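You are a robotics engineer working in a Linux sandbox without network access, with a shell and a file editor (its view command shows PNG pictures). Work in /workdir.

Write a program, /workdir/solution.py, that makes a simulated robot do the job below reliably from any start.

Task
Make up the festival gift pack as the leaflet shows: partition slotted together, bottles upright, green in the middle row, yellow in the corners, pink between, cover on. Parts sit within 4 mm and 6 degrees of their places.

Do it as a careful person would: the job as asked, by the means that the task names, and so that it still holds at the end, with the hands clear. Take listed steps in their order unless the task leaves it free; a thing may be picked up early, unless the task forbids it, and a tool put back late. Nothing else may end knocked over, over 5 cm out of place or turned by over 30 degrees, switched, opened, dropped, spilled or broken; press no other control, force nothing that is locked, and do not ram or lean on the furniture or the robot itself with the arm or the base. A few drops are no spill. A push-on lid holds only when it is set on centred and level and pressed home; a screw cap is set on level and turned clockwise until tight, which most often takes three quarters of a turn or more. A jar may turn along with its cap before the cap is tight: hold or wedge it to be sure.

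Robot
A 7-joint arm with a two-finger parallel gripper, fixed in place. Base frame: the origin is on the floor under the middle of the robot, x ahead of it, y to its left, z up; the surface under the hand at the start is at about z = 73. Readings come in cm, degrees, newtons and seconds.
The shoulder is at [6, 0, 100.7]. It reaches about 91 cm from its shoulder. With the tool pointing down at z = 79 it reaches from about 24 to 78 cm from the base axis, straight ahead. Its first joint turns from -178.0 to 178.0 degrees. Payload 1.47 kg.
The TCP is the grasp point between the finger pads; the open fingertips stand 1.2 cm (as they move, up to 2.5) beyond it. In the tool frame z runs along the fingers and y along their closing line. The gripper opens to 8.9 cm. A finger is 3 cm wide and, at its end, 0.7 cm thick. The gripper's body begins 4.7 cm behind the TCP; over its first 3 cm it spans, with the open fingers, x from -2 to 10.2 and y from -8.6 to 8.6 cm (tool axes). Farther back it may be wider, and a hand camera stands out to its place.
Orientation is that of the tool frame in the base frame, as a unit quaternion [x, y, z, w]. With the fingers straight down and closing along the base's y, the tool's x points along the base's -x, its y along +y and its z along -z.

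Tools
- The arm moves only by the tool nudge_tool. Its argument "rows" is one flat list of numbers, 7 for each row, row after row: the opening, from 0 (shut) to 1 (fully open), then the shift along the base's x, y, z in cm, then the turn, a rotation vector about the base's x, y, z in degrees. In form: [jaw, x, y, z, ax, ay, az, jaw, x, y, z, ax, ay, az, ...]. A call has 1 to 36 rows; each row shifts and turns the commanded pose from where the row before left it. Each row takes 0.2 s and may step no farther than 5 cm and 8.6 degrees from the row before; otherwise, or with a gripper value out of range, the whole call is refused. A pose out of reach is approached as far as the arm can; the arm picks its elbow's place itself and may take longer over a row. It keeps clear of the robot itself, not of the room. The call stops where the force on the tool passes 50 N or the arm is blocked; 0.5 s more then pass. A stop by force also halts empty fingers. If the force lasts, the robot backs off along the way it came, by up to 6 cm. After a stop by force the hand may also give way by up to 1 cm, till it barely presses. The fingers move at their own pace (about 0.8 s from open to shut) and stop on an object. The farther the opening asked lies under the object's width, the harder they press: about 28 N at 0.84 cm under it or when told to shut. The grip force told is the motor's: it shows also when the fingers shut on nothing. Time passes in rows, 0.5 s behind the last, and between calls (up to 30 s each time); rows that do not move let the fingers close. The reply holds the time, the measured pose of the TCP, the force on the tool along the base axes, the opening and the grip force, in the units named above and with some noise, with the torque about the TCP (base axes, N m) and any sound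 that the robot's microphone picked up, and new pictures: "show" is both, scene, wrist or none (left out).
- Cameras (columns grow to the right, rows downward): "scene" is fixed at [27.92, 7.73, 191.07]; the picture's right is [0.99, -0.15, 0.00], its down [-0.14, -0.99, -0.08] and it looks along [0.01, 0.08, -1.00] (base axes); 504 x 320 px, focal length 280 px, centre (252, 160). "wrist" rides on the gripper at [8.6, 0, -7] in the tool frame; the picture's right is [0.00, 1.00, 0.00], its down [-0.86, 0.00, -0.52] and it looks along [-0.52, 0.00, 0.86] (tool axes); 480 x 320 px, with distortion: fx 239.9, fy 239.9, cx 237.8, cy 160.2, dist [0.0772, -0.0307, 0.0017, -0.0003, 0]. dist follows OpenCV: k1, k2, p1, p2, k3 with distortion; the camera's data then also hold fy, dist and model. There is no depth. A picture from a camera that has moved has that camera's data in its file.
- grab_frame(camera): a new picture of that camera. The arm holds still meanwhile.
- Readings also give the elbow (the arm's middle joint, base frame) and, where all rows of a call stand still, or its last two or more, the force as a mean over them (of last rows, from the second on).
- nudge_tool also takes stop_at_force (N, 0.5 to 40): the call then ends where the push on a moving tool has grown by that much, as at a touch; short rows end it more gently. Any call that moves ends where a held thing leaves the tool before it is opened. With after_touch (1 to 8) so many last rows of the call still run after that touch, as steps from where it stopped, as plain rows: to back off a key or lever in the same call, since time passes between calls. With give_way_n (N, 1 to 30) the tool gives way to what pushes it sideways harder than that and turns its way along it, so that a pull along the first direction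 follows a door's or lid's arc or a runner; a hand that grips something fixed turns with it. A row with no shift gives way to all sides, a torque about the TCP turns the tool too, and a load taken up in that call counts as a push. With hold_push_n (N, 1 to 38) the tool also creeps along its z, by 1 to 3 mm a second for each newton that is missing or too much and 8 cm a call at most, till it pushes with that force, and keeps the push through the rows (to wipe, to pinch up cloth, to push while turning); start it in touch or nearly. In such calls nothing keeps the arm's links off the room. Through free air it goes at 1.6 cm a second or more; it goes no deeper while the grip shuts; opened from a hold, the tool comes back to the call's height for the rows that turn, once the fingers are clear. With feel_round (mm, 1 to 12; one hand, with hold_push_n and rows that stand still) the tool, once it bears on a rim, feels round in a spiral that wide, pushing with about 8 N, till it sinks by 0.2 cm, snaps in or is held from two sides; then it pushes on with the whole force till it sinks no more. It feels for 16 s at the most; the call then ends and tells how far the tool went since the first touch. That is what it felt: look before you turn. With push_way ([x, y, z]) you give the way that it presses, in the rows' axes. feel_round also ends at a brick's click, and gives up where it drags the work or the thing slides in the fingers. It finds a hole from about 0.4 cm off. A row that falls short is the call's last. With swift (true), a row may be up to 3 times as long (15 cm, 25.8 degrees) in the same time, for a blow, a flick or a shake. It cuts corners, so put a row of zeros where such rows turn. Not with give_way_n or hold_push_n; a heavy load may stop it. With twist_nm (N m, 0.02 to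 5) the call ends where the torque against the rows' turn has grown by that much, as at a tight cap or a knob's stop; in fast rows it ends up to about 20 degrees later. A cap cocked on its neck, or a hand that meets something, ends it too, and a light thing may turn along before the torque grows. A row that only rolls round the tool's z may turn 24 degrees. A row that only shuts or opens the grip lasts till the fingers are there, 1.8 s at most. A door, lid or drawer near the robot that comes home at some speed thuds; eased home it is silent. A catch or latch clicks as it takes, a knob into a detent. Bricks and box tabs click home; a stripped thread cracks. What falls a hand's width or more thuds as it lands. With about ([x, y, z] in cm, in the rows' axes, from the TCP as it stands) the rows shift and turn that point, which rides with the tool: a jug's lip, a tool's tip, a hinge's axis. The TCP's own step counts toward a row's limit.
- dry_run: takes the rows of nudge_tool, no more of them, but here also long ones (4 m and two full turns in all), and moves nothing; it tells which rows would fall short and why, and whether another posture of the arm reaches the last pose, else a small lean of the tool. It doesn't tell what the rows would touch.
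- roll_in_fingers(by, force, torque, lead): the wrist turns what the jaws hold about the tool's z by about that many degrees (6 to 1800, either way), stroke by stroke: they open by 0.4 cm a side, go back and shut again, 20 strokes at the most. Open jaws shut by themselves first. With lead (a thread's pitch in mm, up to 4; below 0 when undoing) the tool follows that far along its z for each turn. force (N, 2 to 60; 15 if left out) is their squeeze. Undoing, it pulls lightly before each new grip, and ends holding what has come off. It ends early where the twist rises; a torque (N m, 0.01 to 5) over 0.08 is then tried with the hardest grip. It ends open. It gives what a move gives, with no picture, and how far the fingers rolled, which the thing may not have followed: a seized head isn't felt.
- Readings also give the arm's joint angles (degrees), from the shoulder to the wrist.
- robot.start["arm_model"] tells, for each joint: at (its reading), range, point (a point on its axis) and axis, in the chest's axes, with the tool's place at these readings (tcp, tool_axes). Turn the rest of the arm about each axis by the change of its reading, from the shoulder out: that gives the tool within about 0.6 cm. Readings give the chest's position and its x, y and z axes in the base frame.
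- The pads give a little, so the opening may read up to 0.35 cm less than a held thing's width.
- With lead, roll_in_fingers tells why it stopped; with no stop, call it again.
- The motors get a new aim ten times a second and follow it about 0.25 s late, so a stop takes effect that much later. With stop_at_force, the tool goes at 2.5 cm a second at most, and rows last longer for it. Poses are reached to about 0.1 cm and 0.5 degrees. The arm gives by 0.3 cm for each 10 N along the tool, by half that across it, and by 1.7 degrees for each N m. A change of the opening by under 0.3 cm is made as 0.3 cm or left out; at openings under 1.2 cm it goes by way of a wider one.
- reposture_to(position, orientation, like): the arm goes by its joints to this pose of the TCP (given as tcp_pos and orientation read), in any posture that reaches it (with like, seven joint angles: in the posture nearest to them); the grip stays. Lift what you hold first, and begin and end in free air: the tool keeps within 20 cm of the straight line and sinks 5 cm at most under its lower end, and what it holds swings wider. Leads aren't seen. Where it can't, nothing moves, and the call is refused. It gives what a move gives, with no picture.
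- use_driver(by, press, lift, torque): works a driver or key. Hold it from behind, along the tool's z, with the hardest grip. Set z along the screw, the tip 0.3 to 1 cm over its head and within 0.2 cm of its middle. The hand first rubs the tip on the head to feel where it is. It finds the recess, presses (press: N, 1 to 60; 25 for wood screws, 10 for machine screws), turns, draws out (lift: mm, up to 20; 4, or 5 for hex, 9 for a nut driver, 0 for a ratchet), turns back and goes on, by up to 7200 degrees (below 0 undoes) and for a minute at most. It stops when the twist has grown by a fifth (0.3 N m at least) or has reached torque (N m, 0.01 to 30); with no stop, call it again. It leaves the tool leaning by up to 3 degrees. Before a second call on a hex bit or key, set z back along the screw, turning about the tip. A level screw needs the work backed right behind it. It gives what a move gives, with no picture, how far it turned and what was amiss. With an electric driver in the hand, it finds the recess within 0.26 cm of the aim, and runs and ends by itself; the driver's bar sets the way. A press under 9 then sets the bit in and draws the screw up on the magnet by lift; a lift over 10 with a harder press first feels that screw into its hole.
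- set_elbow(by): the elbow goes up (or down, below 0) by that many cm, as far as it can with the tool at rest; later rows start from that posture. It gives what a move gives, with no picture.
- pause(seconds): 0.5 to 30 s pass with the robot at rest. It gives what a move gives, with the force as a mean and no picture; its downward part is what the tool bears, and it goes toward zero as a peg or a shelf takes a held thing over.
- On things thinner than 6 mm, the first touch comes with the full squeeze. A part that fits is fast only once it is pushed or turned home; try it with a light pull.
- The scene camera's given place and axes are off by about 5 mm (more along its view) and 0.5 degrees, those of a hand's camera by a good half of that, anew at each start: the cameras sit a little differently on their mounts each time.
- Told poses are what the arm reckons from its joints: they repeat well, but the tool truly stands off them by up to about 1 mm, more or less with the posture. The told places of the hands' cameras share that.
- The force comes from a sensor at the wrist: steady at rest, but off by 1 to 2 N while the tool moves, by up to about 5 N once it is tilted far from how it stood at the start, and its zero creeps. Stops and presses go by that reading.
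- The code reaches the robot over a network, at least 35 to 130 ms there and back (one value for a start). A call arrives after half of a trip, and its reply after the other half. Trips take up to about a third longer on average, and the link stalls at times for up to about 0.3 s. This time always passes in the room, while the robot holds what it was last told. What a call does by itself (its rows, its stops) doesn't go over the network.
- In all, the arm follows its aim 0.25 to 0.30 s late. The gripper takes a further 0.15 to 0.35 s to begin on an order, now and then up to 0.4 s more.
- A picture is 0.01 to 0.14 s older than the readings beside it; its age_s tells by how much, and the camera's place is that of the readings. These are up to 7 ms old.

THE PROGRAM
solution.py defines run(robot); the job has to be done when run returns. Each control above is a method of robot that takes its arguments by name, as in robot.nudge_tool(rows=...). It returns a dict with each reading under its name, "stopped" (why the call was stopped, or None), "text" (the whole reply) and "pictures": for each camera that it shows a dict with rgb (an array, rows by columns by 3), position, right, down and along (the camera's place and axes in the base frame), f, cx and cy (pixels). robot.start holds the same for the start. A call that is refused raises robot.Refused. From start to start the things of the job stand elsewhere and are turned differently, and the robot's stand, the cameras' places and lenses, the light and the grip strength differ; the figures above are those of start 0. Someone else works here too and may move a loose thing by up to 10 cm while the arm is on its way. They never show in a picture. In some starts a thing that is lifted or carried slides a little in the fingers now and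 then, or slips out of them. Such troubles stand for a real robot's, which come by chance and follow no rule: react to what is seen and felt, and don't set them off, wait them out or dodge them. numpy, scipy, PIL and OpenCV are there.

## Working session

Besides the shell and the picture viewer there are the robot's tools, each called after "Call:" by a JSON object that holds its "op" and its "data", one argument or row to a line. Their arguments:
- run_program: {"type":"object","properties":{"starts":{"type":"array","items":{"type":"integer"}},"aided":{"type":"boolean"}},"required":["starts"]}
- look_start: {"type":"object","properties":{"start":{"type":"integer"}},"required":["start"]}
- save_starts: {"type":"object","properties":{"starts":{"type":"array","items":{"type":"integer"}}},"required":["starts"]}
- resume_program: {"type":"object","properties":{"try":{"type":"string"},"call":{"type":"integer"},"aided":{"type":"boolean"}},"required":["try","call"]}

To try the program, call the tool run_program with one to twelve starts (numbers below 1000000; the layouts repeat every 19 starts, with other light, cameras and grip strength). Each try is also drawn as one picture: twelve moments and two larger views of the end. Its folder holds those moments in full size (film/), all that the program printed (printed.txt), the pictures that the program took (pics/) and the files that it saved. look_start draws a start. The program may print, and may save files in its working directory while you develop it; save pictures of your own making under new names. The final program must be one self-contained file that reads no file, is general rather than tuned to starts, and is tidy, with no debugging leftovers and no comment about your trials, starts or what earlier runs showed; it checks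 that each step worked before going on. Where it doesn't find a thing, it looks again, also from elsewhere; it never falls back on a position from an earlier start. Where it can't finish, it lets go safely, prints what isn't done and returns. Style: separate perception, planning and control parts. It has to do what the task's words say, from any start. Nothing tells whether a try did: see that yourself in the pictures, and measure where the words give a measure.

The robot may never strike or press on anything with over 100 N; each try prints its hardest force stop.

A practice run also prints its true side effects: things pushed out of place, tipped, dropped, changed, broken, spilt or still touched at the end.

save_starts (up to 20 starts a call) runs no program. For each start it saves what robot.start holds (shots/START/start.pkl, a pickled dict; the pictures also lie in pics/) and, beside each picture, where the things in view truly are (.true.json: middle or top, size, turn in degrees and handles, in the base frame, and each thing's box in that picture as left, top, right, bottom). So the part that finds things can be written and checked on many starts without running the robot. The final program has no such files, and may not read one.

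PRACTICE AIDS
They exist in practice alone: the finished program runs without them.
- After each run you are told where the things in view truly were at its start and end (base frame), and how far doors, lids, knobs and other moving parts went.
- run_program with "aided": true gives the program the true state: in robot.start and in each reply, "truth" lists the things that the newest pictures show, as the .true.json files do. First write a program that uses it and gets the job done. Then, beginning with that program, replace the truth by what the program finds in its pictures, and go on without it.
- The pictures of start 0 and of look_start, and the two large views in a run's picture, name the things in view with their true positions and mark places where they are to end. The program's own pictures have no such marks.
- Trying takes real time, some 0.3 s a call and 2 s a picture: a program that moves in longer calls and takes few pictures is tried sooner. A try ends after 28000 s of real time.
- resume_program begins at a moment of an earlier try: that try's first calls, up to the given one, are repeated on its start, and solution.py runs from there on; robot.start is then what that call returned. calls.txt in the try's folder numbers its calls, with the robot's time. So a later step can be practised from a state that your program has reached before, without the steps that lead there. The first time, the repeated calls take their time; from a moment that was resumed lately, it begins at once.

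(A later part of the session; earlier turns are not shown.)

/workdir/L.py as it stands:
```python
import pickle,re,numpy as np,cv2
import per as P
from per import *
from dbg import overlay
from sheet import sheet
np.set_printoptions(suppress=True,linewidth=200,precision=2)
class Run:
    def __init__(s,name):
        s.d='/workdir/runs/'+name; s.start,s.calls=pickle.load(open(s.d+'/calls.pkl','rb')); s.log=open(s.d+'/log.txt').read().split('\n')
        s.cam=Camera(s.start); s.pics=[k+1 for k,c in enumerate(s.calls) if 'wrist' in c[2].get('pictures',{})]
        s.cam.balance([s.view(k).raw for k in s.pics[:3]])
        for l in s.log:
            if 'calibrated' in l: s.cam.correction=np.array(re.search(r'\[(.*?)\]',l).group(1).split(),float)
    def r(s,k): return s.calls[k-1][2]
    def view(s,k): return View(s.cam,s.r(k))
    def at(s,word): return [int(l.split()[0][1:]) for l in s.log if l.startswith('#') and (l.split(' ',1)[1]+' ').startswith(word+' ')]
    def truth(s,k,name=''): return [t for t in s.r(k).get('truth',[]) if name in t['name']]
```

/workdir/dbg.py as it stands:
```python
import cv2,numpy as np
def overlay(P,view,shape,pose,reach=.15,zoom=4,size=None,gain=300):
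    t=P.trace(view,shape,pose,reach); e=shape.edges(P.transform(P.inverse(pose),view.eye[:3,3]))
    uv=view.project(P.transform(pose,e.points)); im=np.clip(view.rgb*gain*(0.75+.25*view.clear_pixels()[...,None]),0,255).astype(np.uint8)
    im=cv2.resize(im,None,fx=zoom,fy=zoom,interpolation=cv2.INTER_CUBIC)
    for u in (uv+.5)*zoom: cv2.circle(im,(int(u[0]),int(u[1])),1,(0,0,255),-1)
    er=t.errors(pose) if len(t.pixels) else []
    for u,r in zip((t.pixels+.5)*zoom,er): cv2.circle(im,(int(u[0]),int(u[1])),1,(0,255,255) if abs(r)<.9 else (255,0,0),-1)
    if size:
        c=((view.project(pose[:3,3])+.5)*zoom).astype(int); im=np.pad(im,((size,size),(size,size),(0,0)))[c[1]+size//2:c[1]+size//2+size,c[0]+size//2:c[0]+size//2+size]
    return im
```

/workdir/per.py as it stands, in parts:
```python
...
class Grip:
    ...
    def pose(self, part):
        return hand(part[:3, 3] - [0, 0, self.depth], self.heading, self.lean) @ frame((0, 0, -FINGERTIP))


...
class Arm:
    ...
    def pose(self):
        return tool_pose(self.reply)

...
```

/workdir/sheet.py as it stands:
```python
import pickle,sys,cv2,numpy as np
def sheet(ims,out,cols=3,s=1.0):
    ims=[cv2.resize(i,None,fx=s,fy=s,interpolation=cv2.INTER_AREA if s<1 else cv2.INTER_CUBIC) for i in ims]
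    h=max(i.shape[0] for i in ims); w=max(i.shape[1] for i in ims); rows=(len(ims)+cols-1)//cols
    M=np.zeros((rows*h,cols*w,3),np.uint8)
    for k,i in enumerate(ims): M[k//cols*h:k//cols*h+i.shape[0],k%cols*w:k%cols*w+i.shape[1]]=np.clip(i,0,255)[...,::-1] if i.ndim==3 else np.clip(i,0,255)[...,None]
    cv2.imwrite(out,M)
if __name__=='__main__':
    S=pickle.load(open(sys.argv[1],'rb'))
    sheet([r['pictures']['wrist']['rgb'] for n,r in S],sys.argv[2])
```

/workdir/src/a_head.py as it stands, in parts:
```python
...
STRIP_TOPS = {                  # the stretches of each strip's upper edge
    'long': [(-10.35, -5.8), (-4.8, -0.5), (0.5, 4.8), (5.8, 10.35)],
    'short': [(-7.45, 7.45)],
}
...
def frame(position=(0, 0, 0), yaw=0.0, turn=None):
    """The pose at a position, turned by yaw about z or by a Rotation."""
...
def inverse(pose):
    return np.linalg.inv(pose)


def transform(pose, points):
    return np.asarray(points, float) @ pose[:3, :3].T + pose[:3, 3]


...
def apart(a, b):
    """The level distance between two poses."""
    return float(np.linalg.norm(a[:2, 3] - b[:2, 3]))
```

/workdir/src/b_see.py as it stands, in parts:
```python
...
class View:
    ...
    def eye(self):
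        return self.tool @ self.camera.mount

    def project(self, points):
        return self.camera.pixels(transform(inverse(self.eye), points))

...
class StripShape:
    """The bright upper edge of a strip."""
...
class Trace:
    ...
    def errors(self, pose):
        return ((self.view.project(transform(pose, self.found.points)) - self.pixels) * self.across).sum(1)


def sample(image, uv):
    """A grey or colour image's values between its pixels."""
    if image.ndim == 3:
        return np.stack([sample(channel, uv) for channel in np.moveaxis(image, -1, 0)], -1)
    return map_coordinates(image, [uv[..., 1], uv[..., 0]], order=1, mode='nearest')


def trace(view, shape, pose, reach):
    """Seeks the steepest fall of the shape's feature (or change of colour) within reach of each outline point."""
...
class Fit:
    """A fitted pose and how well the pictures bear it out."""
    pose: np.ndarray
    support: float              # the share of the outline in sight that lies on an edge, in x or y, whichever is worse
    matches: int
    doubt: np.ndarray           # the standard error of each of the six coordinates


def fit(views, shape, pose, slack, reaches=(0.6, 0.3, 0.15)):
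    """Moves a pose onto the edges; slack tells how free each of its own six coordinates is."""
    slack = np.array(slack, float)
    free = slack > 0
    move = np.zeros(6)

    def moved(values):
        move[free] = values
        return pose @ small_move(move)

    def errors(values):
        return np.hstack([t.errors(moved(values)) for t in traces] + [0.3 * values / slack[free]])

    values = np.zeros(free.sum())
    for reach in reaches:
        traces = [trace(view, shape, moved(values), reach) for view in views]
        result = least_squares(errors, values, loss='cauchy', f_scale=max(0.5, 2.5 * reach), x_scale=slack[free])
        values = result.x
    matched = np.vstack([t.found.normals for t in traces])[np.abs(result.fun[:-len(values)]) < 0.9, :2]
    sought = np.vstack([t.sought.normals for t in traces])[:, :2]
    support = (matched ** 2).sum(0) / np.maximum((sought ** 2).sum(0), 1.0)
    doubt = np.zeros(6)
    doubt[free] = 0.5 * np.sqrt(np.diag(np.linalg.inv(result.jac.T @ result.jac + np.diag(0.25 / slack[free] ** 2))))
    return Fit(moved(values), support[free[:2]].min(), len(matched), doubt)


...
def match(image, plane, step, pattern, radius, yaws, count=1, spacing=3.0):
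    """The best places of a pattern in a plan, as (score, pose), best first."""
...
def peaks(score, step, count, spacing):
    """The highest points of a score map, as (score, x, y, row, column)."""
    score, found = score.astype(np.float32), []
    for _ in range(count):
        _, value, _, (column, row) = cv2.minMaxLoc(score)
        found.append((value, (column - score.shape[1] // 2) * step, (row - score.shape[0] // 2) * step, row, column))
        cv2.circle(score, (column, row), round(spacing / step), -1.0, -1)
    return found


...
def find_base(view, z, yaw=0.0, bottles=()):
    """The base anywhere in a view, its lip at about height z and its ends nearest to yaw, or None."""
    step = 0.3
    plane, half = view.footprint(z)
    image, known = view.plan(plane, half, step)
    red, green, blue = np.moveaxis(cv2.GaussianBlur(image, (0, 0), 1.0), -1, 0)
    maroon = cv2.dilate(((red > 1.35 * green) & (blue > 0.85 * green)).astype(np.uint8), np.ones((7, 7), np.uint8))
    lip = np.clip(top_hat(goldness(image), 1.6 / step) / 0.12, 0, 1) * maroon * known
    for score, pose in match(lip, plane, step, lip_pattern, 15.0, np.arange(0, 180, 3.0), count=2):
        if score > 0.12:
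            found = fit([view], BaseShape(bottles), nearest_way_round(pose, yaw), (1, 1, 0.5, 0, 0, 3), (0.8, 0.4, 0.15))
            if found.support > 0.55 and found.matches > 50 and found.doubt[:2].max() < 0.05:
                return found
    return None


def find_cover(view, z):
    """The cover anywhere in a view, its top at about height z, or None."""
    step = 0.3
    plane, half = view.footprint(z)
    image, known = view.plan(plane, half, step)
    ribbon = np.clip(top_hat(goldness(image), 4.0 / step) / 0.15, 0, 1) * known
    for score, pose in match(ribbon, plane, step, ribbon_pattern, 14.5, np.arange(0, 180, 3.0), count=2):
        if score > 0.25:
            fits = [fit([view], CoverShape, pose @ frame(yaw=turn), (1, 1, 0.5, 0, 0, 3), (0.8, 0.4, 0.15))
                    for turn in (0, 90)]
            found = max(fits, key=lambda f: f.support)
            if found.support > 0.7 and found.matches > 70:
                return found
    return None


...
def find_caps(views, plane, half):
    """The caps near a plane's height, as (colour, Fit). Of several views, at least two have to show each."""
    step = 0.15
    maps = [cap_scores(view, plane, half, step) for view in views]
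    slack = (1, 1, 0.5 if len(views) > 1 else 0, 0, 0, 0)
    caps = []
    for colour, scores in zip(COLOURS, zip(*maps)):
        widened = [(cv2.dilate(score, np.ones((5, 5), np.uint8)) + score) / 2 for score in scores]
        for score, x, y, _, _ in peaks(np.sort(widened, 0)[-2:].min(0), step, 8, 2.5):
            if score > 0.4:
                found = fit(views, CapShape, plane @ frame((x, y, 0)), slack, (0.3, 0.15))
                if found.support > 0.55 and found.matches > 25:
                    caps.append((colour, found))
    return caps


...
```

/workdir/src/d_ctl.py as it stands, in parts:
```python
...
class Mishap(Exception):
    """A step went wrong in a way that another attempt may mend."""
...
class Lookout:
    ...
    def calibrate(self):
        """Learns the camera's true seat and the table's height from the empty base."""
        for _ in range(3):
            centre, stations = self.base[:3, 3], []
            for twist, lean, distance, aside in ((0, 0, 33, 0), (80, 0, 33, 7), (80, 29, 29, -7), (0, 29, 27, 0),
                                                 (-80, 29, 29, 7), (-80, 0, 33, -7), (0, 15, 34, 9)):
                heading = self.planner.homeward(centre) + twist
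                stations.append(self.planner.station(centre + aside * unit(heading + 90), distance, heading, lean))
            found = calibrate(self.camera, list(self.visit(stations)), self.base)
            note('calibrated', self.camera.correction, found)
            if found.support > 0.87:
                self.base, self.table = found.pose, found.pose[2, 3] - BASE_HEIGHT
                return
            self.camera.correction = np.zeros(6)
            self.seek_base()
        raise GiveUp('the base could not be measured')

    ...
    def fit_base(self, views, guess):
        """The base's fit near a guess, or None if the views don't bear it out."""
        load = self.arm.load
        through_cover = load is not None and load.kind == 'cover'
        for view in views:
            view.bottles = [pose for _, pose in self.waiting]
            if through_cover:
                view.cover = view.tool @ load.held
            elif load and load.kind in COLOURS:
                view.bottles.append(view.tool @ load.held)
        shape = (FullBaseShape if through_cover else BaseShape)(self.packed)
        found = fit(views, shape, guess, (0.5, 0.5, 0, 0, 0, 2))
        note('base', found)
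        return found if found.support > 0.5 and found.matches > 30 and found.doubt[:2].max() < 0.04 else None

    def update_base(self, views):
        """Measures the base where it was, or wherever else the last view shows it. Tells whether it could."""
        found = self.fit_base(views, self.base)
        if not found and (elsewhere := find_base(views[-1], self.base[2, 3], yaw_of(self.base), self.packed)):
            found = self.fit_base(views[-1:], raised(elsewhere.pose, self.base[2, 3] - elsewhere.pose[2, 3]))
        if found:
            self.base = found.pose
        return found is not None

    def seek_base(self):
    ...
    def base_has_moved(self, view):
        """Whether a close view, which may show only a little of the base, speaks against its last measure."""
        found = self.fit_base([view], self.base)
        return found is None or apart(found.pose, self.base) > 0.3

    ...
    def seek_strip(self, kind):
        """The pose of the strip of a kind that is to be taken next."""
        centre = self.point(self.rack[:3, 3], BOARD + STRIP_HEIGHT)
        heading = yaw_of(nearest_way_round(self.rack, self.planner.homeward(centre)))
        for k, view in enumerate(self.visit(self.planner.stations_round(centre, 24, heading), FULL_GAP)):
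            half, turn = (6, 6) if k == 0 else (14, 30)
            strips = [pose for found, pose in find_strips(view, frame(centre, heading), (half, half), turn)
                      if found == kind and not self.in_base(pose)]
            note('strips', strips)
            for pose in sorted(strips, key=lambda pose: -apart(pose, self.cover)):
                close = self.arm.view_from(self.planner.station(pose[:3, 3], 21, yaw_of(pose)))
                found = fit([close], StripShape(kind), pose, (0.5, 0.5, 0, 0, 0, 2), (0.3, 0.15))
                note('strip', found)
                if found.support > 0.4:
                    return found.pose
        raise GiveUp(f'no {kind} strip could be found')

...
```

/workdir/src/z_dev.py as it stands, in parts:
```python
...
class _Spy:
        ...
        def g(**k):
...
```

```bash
                known = [pose for _, pose in self.waiting] + [self.base @ pose for pose in self.packed]
                if all(apart(found.pose, pose) > 2.5 for pose in known):
                    self.waiting.append((colour, found.pose))
            note('bottles', [(c, p[:3, 3]) for c, p in self.waiting])
            if len(self.waiting) + len(self.packed) >= BOTTLE_COUNT:
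                break

    def next_bottle(self, colour):
        """Strikes the bottle of a colour that is nearest to the base off the list, and returns its pose."""
        if all(other != colour for other, _ in self.waiting):
            self.count_bottles()
        choices = [k for k, (other, _) in enumerate(self.waiting) if other == colour]
        if not choices:
            raise GiveUp(f'no upright {colour} bottle could be found')
        return self.waiting.pop(min(choices, key=lambda k: apart(self.waiting[k][1], self.base)))[1]

    def seek_cover(self):
        """The cover's pose, whether it still waits or lies on the pack."""
        heights = (BOARD + COVER_HEIGHT, BASE_HEIGHT - LEDGE_DEPTH + COVER_HEIGHT)
        stations = [self.planner.stations_round(self.point(pose[:3, 3], height), 26)
                    for pose, height in zip((self.cover, self.base), heights)]
        for view in self.visit([station for pair in zip(*stations) for station in pair], FULL_GAP):
            for height in heights:
                if found := find_cover(view, self.table + height):
                    note('cover', found)
                    self.cover = found.pose
                    return self.cover
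        raise GiveUp('the cover could not be found again')

    # ---- the parts that were put in ------------------------------------------
    def inspect(self, place):
        """Looks at a place from two sides, and if need be from two more. Tells whether its part sits in it."""
        for distance, aside, turn in ((24, 5, 90), (28, 7, 45)):
            seat = self.base @ place.pose
            centre = seat[:3, 3] - 4 * unit(self.planner.bearing(seat[:3, 3]))
            stations = [self.planner.station(centre + side * aside * unit(yaw_of(seat) + turn), distance) for side in (1, -1)]
            views = list(self.visit(stations, FULL_GAP))
            if place.kind != 'cover' and not self.update_base(views):
                self.seek_base()
            elif self.shows(views, place):
                return True
        return False

    def shows(self, views, place):
        """Whether the views show a place filled; a bottle that they show there counts as packed."""
        seat = self.base @ place.pose
        if place.kind in STRIP_TOPS:
            found = fit(views, StripShape(place.kind), seat, (0, 0.3, 0.3, 0, 0, 1), (0.3, 0.15))
        elif place.kind in COLOURS:
            found = fit(views, CapShape, seat, (0.3, 0.3, 0.3, 0, 0, 0), (0.3, 0.15))
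        else:
            found = fit(views, CoverShape, seat, (0.3, 0.3, 0.5, 2, 2, 2))
        length, turn = separation(seat, found.pose)
        note('inspect', place.kind, found.support, (inverse(seat) @ found.pose)[:3, 3], turn)
        if found.support < 0.55 or length > 0.4 or turn > 2.0:
            return False
        if place.kind in COLOURS:
            if all(colour_at(view, found.pose) != place.kind for view in views):
                return False
            self.packed.append(inverse(self.base) @ found.pose)
        return True


# =============================================================================
# Control: the job
# =============================================================================
class Job:
    """Fills the leaflet's places one by one."""

    def __init__(self, robot):
        camera = Camera(robot.start)
        self.planner = Planner(robot.start, camera)
        self.arm = Arm(robot, camera, self.planner)
        self.lookout = Lookout(self.arm)
        self.to_do = leaflet()

    def run(self):
        self.lookout.survey()
        self.lookout.calibrate()
        while self.to_do:
            self.fill(self.to_do[0])
            self.to_do.pop(0)

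    def fill(self, place):
        pick = self.pick_strip if place.kind in STRIP_TOPS else self.pick_bottle if place.kind in COLOURS else self.pick_cover
        for _ in range(6):
            try:
                pick(place.kind)
                self.put(place)
            except Mishap as mishap:
                print(f'{place.name}: {mishap}')
                note('MISHAP', mishap)
                self.withdraw()
            if self.lookout.inspect(place):
                return
            self.lookout.waiting = []
        raise GiveUp(f'the {place.name} could not be put in its place')

    # ---- picking -------------------------------------------------------------
    def pick_strip(self, kind):
        part = self.lookout.seek_strip(kind)
        grip = self.planner.strip_grip(kind, part, self.lookout.cover)
        hover = raised(shifted(grip.pose(part), grip.aside), 5.6 if any(grip.aside) else 3.2)
        view = self.arm.view_from(hover, handling(kind).opening)
        found = fit([view], StripShape(kind), part, (0, 0.3, 0, 0, 0, 0), (0.3, 0.15))
        note('strip hover', grip.lean, found)
        if found.support < 0.5:
            raise Mishap('the strip is no longer where it was')
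        self.take(kind, found.pose, grip)

    def pick_bottle(self, colour):
        part = self.lookout.next_bottle(colour)
        grip = self.planner.bottle_grip(colour, part)
        stations = [shifted(grip.pose(part), 5 * unit(grip.heading) + [0, 0, 11]), raised(grip.pose(part), 3.9)]
        views = list(self.lookout.visit(stations, handling(colour).opening))
        found = fit(views, CapShape, part, (0.5, 0.5, 0.5, 0, 0, 0), (0.4, 0.2, 0.1))
        note('cap', grip.lean, found)
        if found.support < 0.55 or colour_at(views[-1], found.pose) != colour:
            raise Mishap('the bottle is no longer where it was')
        self.take(colour, found.pose, grip)

    def pick_cover(self, kind):
        part = self.lookout.seek_cover()
        grip = self.planner.cover_grip(part)
        view = self.arm.view_from(raised(grip.pose(part), 4.5), handling(kind).opening)
        found = fit([view], CoverShape, part, (0.3, 0.3, 0.3, 0, 0, 1))
        note('cover hover', grip.lean, found)
        if found.support < 0.6:
            raise Mishap('the cover is no longer where it was')
        self.take(kind, found.pose, grip)

    def take(self, kind, part, grip):
        """Shuts the fingers on a part from just above it, and lifts it to the carrying height."""
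        arm = self.arm
        way = self.planner.way_out(kind, grip, part, self.lookout.table, self.lookout.base)
        if not arm.creep(shifted(way[0], grip.aside)):
            raise Mishap('the fingers met something on their way down')
        arm.follow(between(arm.aim, way[0], (0.3, 0.7, 1)), 0.0, rest=3)
        note('gripped', arm.gap, (inverse(arm.pose) @ part)[:3, 3])
        if not 0.5 < arm.gap / handling(kind).width < 1.1 + 0.2 / handling(kind).width:
            arm.follow([arm.aim], handling(kind).opening, rest=3)
            raise Mishap('the fingers did not get hold of the part')
        held = inverse(arm.pose) @ part
        held[1, 3] = 0.0        # the fingers centre what they hold
        arm.load = Load(kind, held, way)
        arm.follow([pose for start, end, pace in zip(way, way[1:], (1.2, 2.0, 2.0)) for pose in straight(start, end, pace)])

    # ---- placing -------------------------------------------------------------
    def put(self, place):
        """Sets the load into its place; where it jams, the base is measured anew and the aim varied."""
        arm, lookout, manner = self.arm, self.lookout, handling(place.kind)
        turn = self.planner.way_round(place, lookout.base, arm.load.held)
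        carry = CARRY_HEIGHT + manner.height - BASE_HEIGHT - place.pose[2, 3]

        def seat(x=0.0, y=0.0):
            return lookout.base @ place.pose @ frame((x, y, 0)) @ turn @ inverse(arm.load.held)

        for offset in ((0, 0), (0, 0), (0.13, 0), (-0.13, 0), (0, 0.15), (0, -0.15)):
            stations = self.planner.stations_over_base(raised(seat(), carry), lookout.base)
            if not any(lookout.update_base([self.look_past_load(station)]) for station in stations):
                raise Mishap('the base is no longer where it was')
            over, entry = raised(seat(*offset), carry), raised(seat(*offset), manner.entry + 1.6)
            arm.follow(self.planner.swing(arm.aim, over, 2.0) + straight(over, entry, 2.0), rest=2, look=True)
            note('over', (arm.pose - entry)[:3, 3])
            if not lookout.base_has_moved(arm.view()) and arm.lower_into(seat(*offset), manner.slide):
                arm.let_go()
                return
            note('AGAIN')
            arm.rise(over[2, 3])
        raise Mishap('the part does not go into its place')

    def look_past_load(self, station):
        """The view from a station. If the cover is held, the view also tells how it now sits in the fingers."""
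        view, load = self.arm.view_from(station), self.arm.load
        if load.kind == 'cover':
            found = fit([view], CoverShape, view.tool @ load.held, (0.3, 0.3, 1, 1, 1, 3))
            note('in hand', found.support, (inverse(view.tool @ load.held) @ found.pose)[:3, 3], separation(view.tool @ load.held, found.pose)[1])
            if found.support > 0.6:
                load.held = inverse(view.tool) @ found.pose
        return view

    # ---- when something went wrong -------------------------------------------
    def withdraw(self):
        """Puts back what the hand holds, if anything, and takes the hand up into free air."""
        arm = self.arm
        try:
            if arm.load:
                start, lifted, clear, inner = arm.load.way
                arm.rise(inner[2, 3])
                arm.swing(inner, 2.0)
                arm.follow(straight(inner, clear, 2.0) + straight(clear, lifted, 2.0))
                arm.touches(raised(start, -0.3), 4.0)
        except Mishap as mishap:
            print(f'While putting a part back: {mishap}')
            if arm.load:
                arm.touches(raised(arm.aim, self.lookout.table + 3 - arm.aim[2, 3]), 4.0)
        if arm.load:
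            arm.let_go()
        arm.rise(self.lookout.table + TRAVEL_HEIGHT)


def run(robot):
    job = Job(robot)
    try:
        job.run()
    except (GiveUp, Mishap, robot.Refused) as trouble:
        print(f'Stopped: {trouble}.')
        print('Not put in place:', ', '.join(place.name for place in job.to_do))
        with contextlib.suppress(Mishap, robot.Refused):
            job.withdraw()
    else:
        print('The gift pack is made up.')
E
python - <<'E'
p='/workdir/src/a_head.py'; s=open(p).read()
s=s.replace("import math\n","import contextlib\nimport math\n").replace("BOTTLE_HEIGHT = 12.4\n","BOTTLE_COUNT = 12\nBOTTLE_HEIGHT = 12.4\n")
open(p,'w').write(s)
p='/workdir/src/b_see.py'; s=open(p).read()
s=s.replace("return (score, pose) if score > 0.15 else None","return (score, pose) if score > 0.5 else None")
open(p,'w').write(s)
p='/workdir/src/z_dev.py'; s=open(p).read()
s=s.replace("    print(len(_CALLS), 'calls')\n","")
open(p,'w').write(s)
p='/workdir/dbg.py'; s=open(p).read()
s=s.replace("if len(t.points) else","if len(t.pixels) else"); open(p,'w').write(s)
E
cat > build.sh <<'E'
#!/bin/bash
# dev build: solution.py with logging.  "./build.sh final": the clean program.
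cd /workdir; cat src/a_head.py src/b_see.py src/c_plan.py src/d_ctl.py > /tmp/all.py
grep -v '^ *note(' /tmp/all.py > final.py
(cat /tmp/all.py; printf '\n\ndef note(*words):\n    pass\n') > per.py
if [ "$1" = final ]; then cp final.py solution.py; else cat /tmp/all.py src/z_dev.py > solution.py; fi
python -c "import solution, final, per"
E
./build.sh; python -m pyflakes final.py 2>&1 | head
cat > t23.py <<'E'
from L import *
def parse(l):
    m=re.search(r'\[\[(.*?)\] yaw (\S+)',l); return frame(np.array(m.group(1).split(),float),float(m.group(2)))
places=leaflet()
for s in (4,2,3,0):
    R=Run(f'013_start{s}'); L=[l for l in R.log if re.match(r'#\d+ base \[',l)]; O=R.at('over'); out=[]; out2=[]
    H=[np.array(re.search(r'\[(.*?)\]',l).group(1).split(),float) for l in R.log if ' held ' in l and l.startswith('#')]
    for i,(l,k) in enumerate(zip(L,O)):
        b=parse(l); v=R.view(k); packed=[p.pose for p in places[5:i]]; sh=BaseShape(packed)
        if 5<=i<17: v.bottles.append(frame(transform(v.tool,H[i])))
        if i==17: sh=FullBaseShape(packed); v.cover=frame([30.36,38.75,95.37],35.5)
        f=fit([v],sh,b,(.5,.5,0,0,0,2))
        g=fit([v],sh,shifted(b,(2,1.5,0)),(.5,.5,0,0,0,2))
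        out.append(f"{f.support:.2f}/{f.matches}/{f.doubt[:2].max():.2f}/{apart(f.pose,b):.2f}|{g.support:.2f}")
        v=R.view(int(l.split()[0][1:])); fb=find_base(v,b[2,3],yaw_of(b),packed); out2.append(f"{fb.support:.2f}/{apart(fb.pose,b):.2f}" if fb else '-')
    print(s,' '.join(out)); print('   find',' '.join(out2))
    sup=[]
    for l in R.log:
        if re.match(r'#\d+ strip \[',l):
            k=int(l.split()[0][1:]); p=parse(l)
            sup.append(max(round(fit([R.view(k)],StripShape(kind),p,(.5,.5,0,0,0,2),(.3,.15)).support,2) for kind in STRIP_TOPS))
    print('   strips',np.array(sup))
E
python t23.py
```

```text
python3.13: No module named pyflakes
4 0.85/139/0.03/0.08|0.00 0.71/120/0.02/0.11|0.00 0.96/219/0.01/0.01|0.02 0.81/177/0.01/0.05|0.02 0.47/155/0.01/0.06|0.00 0.87/128/0.02/0.08|0.00 0.79/149/0.01/0.03|0.00 0.86/107/0.01/0.07|0.00 0.86/152/0.01/0.01|0.00 0.97/133/0.02/0.05|0.00 0.94/147/0.01/0.05|0.00 0.85/60/0.02/0.03|0.06 0.85/76/0.02/0.06|0.00 0.99/71/0.05/0.01|0.00 0.86/127/0.01/0.03|0.00 0.81/18/0.03/0.06|0.00 0.83/49/0.03/0.04|0.00 0.63/158/0.01/0.05|0.18
   find 0.97/0.01 0.96/0.00 0.79/0.00 0.81/0.01 0.80/0.01 0.68/0.01 0.68/0.01 0.71/0.01 0.79/0.01 0.76/0.00 0.75/0.00 0.81/0.01 0.81/0.00 0.82/0.01 0.74/0.01 0.71/0.01 0.86/0.00 -
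   strips [0.62 0.62 0.5  1.   0.5 ]
2 0.98/158/0.03/0.07|0.00 0.95/154/0.03/0.03|0.00 0.98/218/0.01/0.03|0.01 0.93/184/0.01/0.10|0.02 0.81/168/0.01/0.07|0.00 0.91/191/0.01/0.05|0.00 0.91/191/0.01/0.05|0.03 0.93/182/0.01/0.03|0.00 0.90/161/0.01/0.06|0.00 0.80/125/0.01/0.03|0.00 0.98/123/0.01/0.05|0.00 0.75/73/0.01/0.06|0.02 0.84/65/0.02/0.08|0.00 0.97/105/0.01/0.02|0.00 0.93/99/0.01/0.04|0.00 0.00/41/0.43/0.01|0.00
   find 0.89/0.01 0.86/0.01 0.82/0.01 0.84/0.01 0.82/0.02 0.72/0.02 0.71/0.01 0.72/0.01 0.71/0.01 0.71/0.01 0.71/0.02 0.72/0.02 0.81/0.02 0.84/0.01 0.81/0.02 0.88/0.01
   strips [0.5  0.62 0.5  0.5  0.5  0.5  0.5 ]
3 0.90/194/0.00/0.04|0.00 0.90/174/0.01/0.04|0.00 0.97/222/0.01/0.06|0.02 0.64/164/0.01/0.04|0.00 0.80/187/0.01/0.05|0.00 0.98/178/0.01/0.05|0.00 0.98/161/0.01/0.07|0.03 1.00/164/0.01/0.06|0.00 0.75/118/0.02/0.05|0.00 0.98/158/0.01/0.01|0.00 0.97/138/0.01/0.03|0.03 0.90/93/0.01/0.05|0.00
   find 0.95/0.00 0.91/0.01 0.96/0.01 0.93/0.01 0.85/0.01 0.66/0.00 0.68/0.01 0.74/0.01 0.67/0.01 0.69/0.01 0.69/0.00 0.75/0.01
   strips [0.58 0.38 0.54 0.62 0.5  0.5  0.5 ]
0 1.00/159/0.03/0.07|0.00 0.94/150/0.02/0.02|0.00 1.00/223/0.01/0.07|0.00 0.97/183/0.01/0.06|0.00 0.95/190/0.01/0.06|0.00 0.83/155/0.01/0.01|0.00 0.86/122/0.02/0.04|0.00 0.76/133/0.01/0.02|0.00 0.96/113/0.01/0.01|0.00 0.97/183/0.01/0.00|0.00 0.96/131/0.05/0.01|0.00 0.76/97/0.01/0.01|0.00
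   find 0.96/0.01 0.96/0.01 0.95/0.01 0.92/0.01 0.88/0.01 0.69/0.00 0.71/0.01 0.69/0.01 0.71/0.01 0.68/0.01 0.67/0.00 0.66/0.02
   strips [0.62 0.62 0.5  0.5  0.5 ]
```

```bash
cd /workdir && cat > t24.py <<'E'
from L import *
def parse(l):
    m=re.search(r'\[\[(.*?)\] yaw (\S+)',l); return frame(np.array(m.group(1).split(),float),float(m.group(2)))
ims=[]
for s in (4,2,3,0):
    R=Run(f'013_start{s}'); seen=set()
    for i,l in enumerate([l for l in R.log if re.match(r'#\d+ strip \[',l)]):
        k=int(l.split()[0][1:]); p=parse(l); v=R.view(k)
        t=min(R.truth(k,'strip'),key=lambda t:np.hypot(*(np.array(t['centre'])-p[:3,3])[:2])); kind=t['name'].split()[0]
        f=fit([v],StripShape(kind),p,(.5,.5,0,0,0,2),(.3,.15)); tr=trace(v,StripShape(kind),f.pose,.15); e=tr.errors(f.pose); m=(np.abs(tr.found.normals[:,0])>.5)&(tr.found.points[:,1]==0); ms=(np.abs(tr.sought.normals[:,0])>.5)&(tr.sought.points[:,1]==0)
        print(s,k,kind,transform(inverse(f.pose),t['centre'])[:2],tr.sought.points[ms,0],tr.found.points[m,0],e[m])
        if kind not in seen and s in (2,3):
            seen.add(kind); im=overlay(P,v,StripShape(kind),f.pose,zoom=3); c=int(v.project(f.pose[:3,3])[0]*3); ims.append(im[:,c-150:c+150])
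sheet(ims,'v/a.png',4,1)
E
python t24.py
```

```text
4 17 long [-0.07  0.08] [-10.35  -5.8   -4.8   -0.5    0.5    4.8    5.8   10.35] [-5.8  -0.5   0.5   4.8   5.8  10.35] [-0.4  -0.24 -0.04  0.02 -0.46  1.48]
4 42 long [-0.02  0.06] [-10.35  -5.8   -4.8   -0.5    0.5    4.8    5.8   10.35] [-10.35  -5.8   -0.5    0.5    4.8    5.8 ] [ 1.09 -0.45 -0.06 -0.3  -0.03 -0.58]
4 57 short [-0.06  0.11] [-7.45  7.45] [7.45] [0.]
4 75 short [-0.01  0.02] [-7.45  7.45] [-7.45  7.45] [-0.34 -0.71]
4 90 short [-0.07  0.05] [-7.45  7.45] [7.45] [-0.]
2 19 long [-0.05 -0.02] [-10.35  -5.8   -4.8   -0.5    0.5    4.8    5.8   10.35] [-5.8 -0.5  0.5  4.8  5.8] [-0.36 -0.21 -0.38  0.01 -1.18]
2 35 long [-0.03  0.  ] [-10.35  -5.8   -4.8   -0.5    0.5    4.8    5.8   10.35] [-5.8 -0.5  0.5  4.8  5.8] [-0.39 -0.11 -0.5  -0.14 -0.45]
2 51 short [-0.08 -0.04] [-7.45  7.45] [7.45] [0.]
2 57 short [-0.08 -0.03] [-7.45  7.45] [7.45] [0.]
2 63 short [-0.08 -0.04] [-7.45  7.45] [7.45] [-0.]
2 78 short [-0.08 -0.  ] [-7.45  7.45] [7.45] [-0.]
2 93 short [-0.01 -0.01] [-7.45  7.45] [7.45] [-0.]
3 17 long [-0.08  0.05] [-10.35  -5.8   -4.8   -0.5    0.5    4.8    5.8   10.35] [-5.8 -0.5  0.5  4.8  5.8] [-0.31 -0.07 -0.2  -0.34 -0.89]
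3 32 long [-0.1   0.04] [-10.35  -5.8   -4.8   -0.5    0.5    4.8    5.8   10.35] [-5.8 -0.5  4.8  5.8] [-0.27 -0.07 -0.03 -1.14]
3 38 long [-0.09  0.02] [-10.35  -5.8   -4.8   -0.5    0.5    4.8    5.8   10.35] [-5.8 -0.5  4.8  5.8] [-0.28 -0.04 -0.04 -0.46]
3 44 long [-0.1   0.03] [-10.35  -5.8   -4.8   -0.5    0.5    4.8    5.8   10.35] [-5.8 -0.5  0.5  4.8  5.8] [-0.58 -0.26 -0.47 -0.04 -0.65]
3 59 short [0.11 0.01] [-7.45  7.45] [-7.45] [-0.01]
3 74 short [0.09 0.02] [-7.45  7.45] [-7.45] [-0.01]
3 92 short [-0.11  0.08] [-7.45  7.45] [7.45] [-0.]
0 17 long [0.03 0.07] [-10.35  -5.8   -4.8   -0.5    0.5    4.8    5.8   10.35] [-5.8  -0.5   0.5   4.8   5.8  10.35] [-0.07 -0.04 -0.43 -0.56  0.04  1.36]
0 35 long [0.03 0.05] [-10.35  -5.8   -4.8   -0.5    0.5    4.8    5.8   10.35] [-5.8 -0.5  0.5  4.8  5.8] [-0.28 -0.06 -0.28 -0.06 -0.16]
0 53 short [0.03 0.06] [-7.45  7.45] [-7.45] [0.01]
0 68 short [-0.05  0.1 ] [-7.45  7.45] [7.45] [0.]
0 83 short [-0.04  0.09] [-7.45  7.45] [7.45] [0.01]
```

View /workdir/v/a.png

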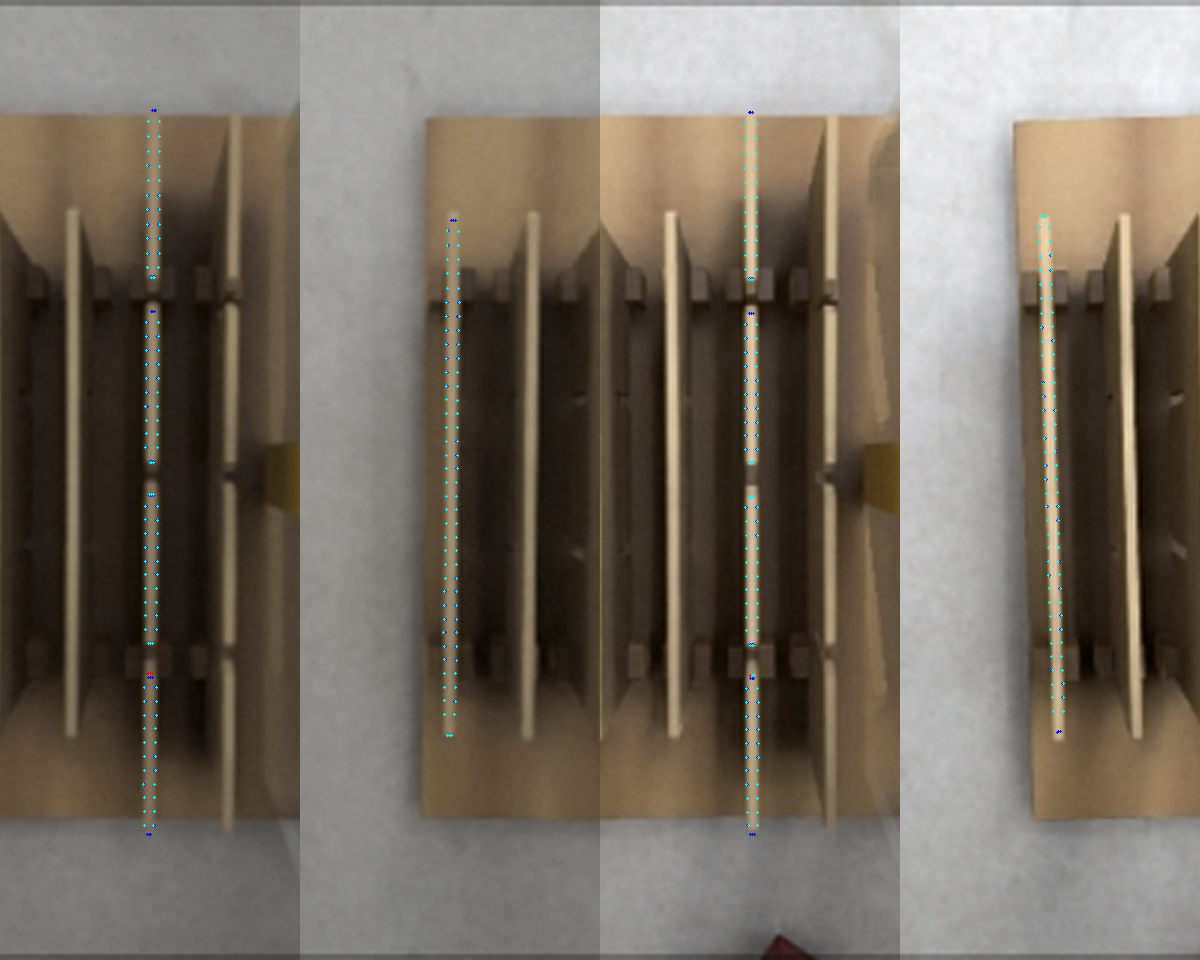

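```bash
cd /workdir && cat > t25.py <<'E'
from L import *
def parse(l):
    m=re.search(r'\[\[(.*?)\] yaw (\S+)',l); return frame(np.array(m.group(1).split(),float),float(m.group(2)))
for name in ['013_start%d'%s for s in (0,2,3,4,5,6)]+['010_start1']:
    R=Run(name); done=set()
    for i,l in enumerate([l for l in R.log if re.match(r'#\d+ strip \[',l)]):
        k=int(l.split()[0][1:]); p=parse(l); v=R.view(k)
        t=min(R.truth(k,'strip'),key=lambda t:np.hypot(*(np.array(t['centre'])-p[:3,3])[:2])); kind=t['name'].split()[0]
        if tuple(t['centre']) in done: continue
        done.add(tuple(t['centre']))
        x0=transform(inverse(p),t['centre'])[0]
        xs=np.arange(-12,12,.02); pts=lambda y:transform(p,np.c_[xs+x0,xs*0+y,xs*0])
        rgb=np.mean([sample(v.rgb,v.project(pts(y))) for y in(-.06,0,.06)],0); b=rgb.mean(1); d=gaussian_filter1d(b,3,order=1)*50; dc=np.linalg.norm(gaussian_filter1d(rgb,3,axis=0,order=1),axis=1)*50/1.7
        out=[]
        for a,c in STRIP_TOPS[kind]:
            for e,s in ((a,1),(c,-1)):
                m=np.abs(xs-e)<.45; g=(s*d if abs(e)<7 else dc)[m]; out.append(f"{xs[m][g.argmax()]:6.2f}({g.max():.1f})")
        print(name[-6:],k,f"eye {transform(inverse(p),v.eye[:3,3])[0]-x0:5.1f}",' '.join(out))
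E
python t25.py
```

```text
start0 17 eye  -0.9 -10.36(0.4)  -5.82(1.1)  -5.06(2.1)  -0.52(1.7)   0.12(1.4)   4.82(1.5)   5.36(0.5)  10.20(0.5)
start0 35 eye  -0.9 -10.30(0.3)  -5.80(1.0)  -5.08(1.9)  -0.52(1.1)   0.10(0.8)   4.78(1.1)   5.36(0.7)  10.18(0.2)
start0 53 eye  -0.9  -7.50(0.4)   7.64(0.8)
start0 68 eye  -0.7  -7.64(0.5)   7.50(1.2)
start0 83 eye  -0.7  -7.68(0.7)   7.50(0.8)
start2 19 eye  -0.7 -10.22(0.2)  -5.72(0.7)  -5.00(1.2)  -0.42(1.0)   0.12(0.9)   4.86(0.8)   5.36(0.6)  10.30(0.1)
start2 35 eye  -0.7 -10.26(0.2)  -5.72(0.6)  -5.00(1.2)  -0.46(0.9)   0.16(0.5)   4.84(0.9)   5.36(0.5)  10.24(0.2)
start2 51 eye  -0.7  -7.62(0.4)   7.52(0.6)
start2 78 eye  -0.8  -7.64(0.4)   7.52(0.6)
start2 93 eye  -0.8  -7.68(0.5)   7.46(0.4)
start3 17 eye  -0.8 -10.24(0.4)  -5.70(1.4)  -4.96(2.0)  -0.42(1.5)   0.24(1.4)   4.90(1.5)   5.36(0.9)  10.28(0.5)
start3 32 eye  -0.7 -10.16(0.3)  -5.68(1.1)  -4.92(1.5)  -0.40(1.1)   0.26(0.9)   4.90(1.0)   5.38(0.7)  10.30(0.3)
start3 59 eye  -0.9  -7.56(0.5)   7.58(1.0)
start3 74 eye  -0.8  -7.54(0.6)   7.62(0.9)
start3 92 eye  -0.8  -7.56(0.6)   7.56(0.7)
start4 17 eye  -1.0 -10.26(0.4)  -5.70(1.5)  -4.94(2.0)  -0.42(1.4)   0.24(0.9)   4.86(1.4)   5.38(1.0)  10.28(0.5)
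start4 42 eye  -1.0 -10.24(0.3)  -5.74(1.2)  -4.98(2.0)  -0.48(1.3)   0.20(0.6)   4.82(1.3)   5.36(0.8)  10.24(0.4)
start4 57 eye  -0.9  -7.64(0.5)   7.50(0.9)
start4 75 eye  -0.8  -7.48(0.3)   7.52(1.2)
start4 90 eye  -1.0  -7.60(0.5)   7.52(1.1)
start5 17 eye  -0.9 -10.28(0.4)  -5.78(1.6)  -5.02(2.1)  -0.48(1.9)   0.14(1.0)   4.82(1.6)   5.36(1.1)  10.20(0.3)
start5 39 eye  -1.0 -10.32(0.5)  -5.82(1.4)  -5.06(1.8)  -0.52(1.2)   0.08(0.9)   4.78(1.1)   5.36(0.9)  10.14(0.2)
start5 57 eye  -0.9  -7.58(0.5)   7.54(1.1)
start5 72 eye  -0.9  -7.68(0.7)   7.44(1.0)
start5 87 eye  -0.8  -7.70(0.8)   7.42(1.1)
start6 17 eye  -1.0 -10.30(0.3)  -5.80(1.4)  -5.04(1.6)  -0.50(1.3)   0.08(1.0)   4.78(1.3)   5.36(0.7)  10.24(0.2)
start6 32 eye  -1.0 -10.26(0.3)  -5.80(1.2)  -5.04(1.9)  -0.52(1.2)   0.12(0.6)   4.74(1.1)   5.36(0.3)  10.30(0.2)
start6 47 eye  -0.9  -7.68(0.5)   7.46(0.8)
start6 70 eye  -0.9  -7.66(0.5)   7.46(1.0)
start6 85 eye  -1.0  -7.76(0.8)   7.36(0.6)
start1 17 eye  -0.9 -10.36(0.3)  -5.94(1.0)  -5.16(1.1)  -0.66(1.1)   0.06(0.5)   4.62(0.9)   5.54(0.5)   9.98(0.2)
start1 32 eye  -1.1 -10.40(0.2)  -5.94(0.6)  -5.20(1.1)  -0.66(0.8)   0.06(0.4)   4.60(0.8)   5.52(0.2)  10.10(0.1)
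start1 53 eye  -1.0  -7.74(0.3)   7.34(0.6)
start1 69 eye  -0.8  -7.74(0.3)   7.34(0.7)
start1 84 eye  -1.0  -7.80(0.4)   7.26(0.8)
```

```bash
cd /workdir && python - <<'E'
p='src/a_head.py'; s=open(p).read()
s=s.replace("[(-10.35, -5.8), (-4.8, -0.5), (0.5, 4.8), (5.8, 10.35)]","[(-10.25, -5.8), (-4.8, -0.5), (0.5, 4.8), (5.8, 10.25)]").replace("[(-7.45, 7.45)]","[(-7.55, 7.55)]")
open(p,'w').write(s)
p='src/b_see.py'; s=open(p).read()
s=s.replace("    support = (matched ** 2).sum(0) / np.maximum((sought ** 2).sum(0), 1.0)\n","    support = ((matched ** 2).sum(0) + 1) / ((sought ** 2).sum(0) + 1)\n")
s=s.replace('''    doubt: np.ndarray           # the standard error of each of the six coordinates
''','''    doubt: np.ndarray           # the standard error of each of the six coordinates

    def holds(self, support=0.55, matches=25):
        return self.support > support and self.matches > matches
''')
s=s.replace("if found.support > 0.55 and found.matches > 50 and found.doubt","if found.holds(matches=50) and found.doubt")
s=s.replace("if found.support > 0.7 and found.matches > 70:","if found.holds(0.65, 70):")
s=s.replace("if found.support > 0.55 and found.matches > 25:","if found.holds():")
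open(p,'w').write(s)
p='src/d_ctl.py'; s=open(p).read()
s=s.replace('''        """The base's fit near a guess, or None if the views don't bear it out."""''','''        """The base's fit near a guess, allowing for all that is known to hide it."""''')
s=s.replace('''        return found if found.support > 0.5 and found.matches > 30 and found.doubt[:2].max() < 0.04 else None
''','''        return found
''')
s=s.replace('''        found = self.fit_base(views, self.base)
        if not found and (elsewhere''','''        def sure(candidate):
            return candidate.holds(0.5, 30) and candidate.doubt[:2].max() < 0.04

        found = self.fit_base(views, self.base)
        if not sure(found) and (elsewhere''')
s=s.replace('''        if found:
            self.base = found.pose
        return found is not None
''','''        if sure(found):
            self.base = found.pose
        return sure(found)
''')
s=s.replace("return found is None or apart(found.pose, self.base) > 0.3","return (found.support < 0.3 and found.matches < 25) or found.support < 0.1 or apart(found.pose, self.base) > 0.3")
s=s.replace("return (found.support < 0.3 and found.matches < 25) or found.support < 0.1 or apart(found.pose, self.base) > 0.3","return found.support < 0.25 or apart(found.pose, self.base) > 0.3")
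s=s.replace("                if found.support > 0.4:\n","                if found.holds(0.4):\n")
s=s.replace("if found.support < 0.55 or length > 0.4","if not found.holds() or length > 0.4")
s=s.replace("        if found.support < 0.5:\n            raise Mishap('the strip","        if not found.holds(0.5):\n            raise Mishap('the strip")
s=s.replace("if found.support < 0.55 or colour_at","if not found.holds() or colour_at")
s=s.replace("        if found.support < 0.6:\n            raise Mishap('the cover","        if not found.holds():\n            raise Mishap('the cover")
s=s.replace("            if found.support > 0.6:\n                load.held","            if found.holds():\n                load.held")
s=s.replace("if found.support > 0.87:","if found.holds(0.85):")
open(p,'w').write(s)
E
./build.sh; cat > rep.py <<'E'
"""dev: short report of a batch"""
import sys,glob,os,re,pickle,numpy as np
for d in sorted(glob.glob(f'/workdir/runs/{sys.argv[1]}_*')):
    if not os.path.exists(d+'/log.txt'): continue
    L=open(d+'/log.txt').read().split('\n'); s,c=pickle.load(open(d+'/calls.pkl','rb'))
    ins=[l for l in L if ' inspect ' in l]
    sup=[float(l.split()[3]) for l in ins]
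    print('==',os.path.basename(d),len(c),'calls',c[-1][2]['time_s'],'s; inspects',len(ins),'minsup',min(sup or [0]),'presses',sum('press' in l for l in L),'resync',sum('resync' in l for l in L))
    early=[(l.split()[0],re.search(r'\[(.*?)\]',l).group(1).split()[2]) for l in L if ' home ' in l]
    print('   early',[e for e in early if abs(float(e[1]))>.3])
    for l in L:
        if 'MISHAP' in l or 'AGAIN' in l or l.startswith('   ') and 'press' not in l or 'Error' in l: print('  ',l[:190])
E
```

```text
(no output)
```

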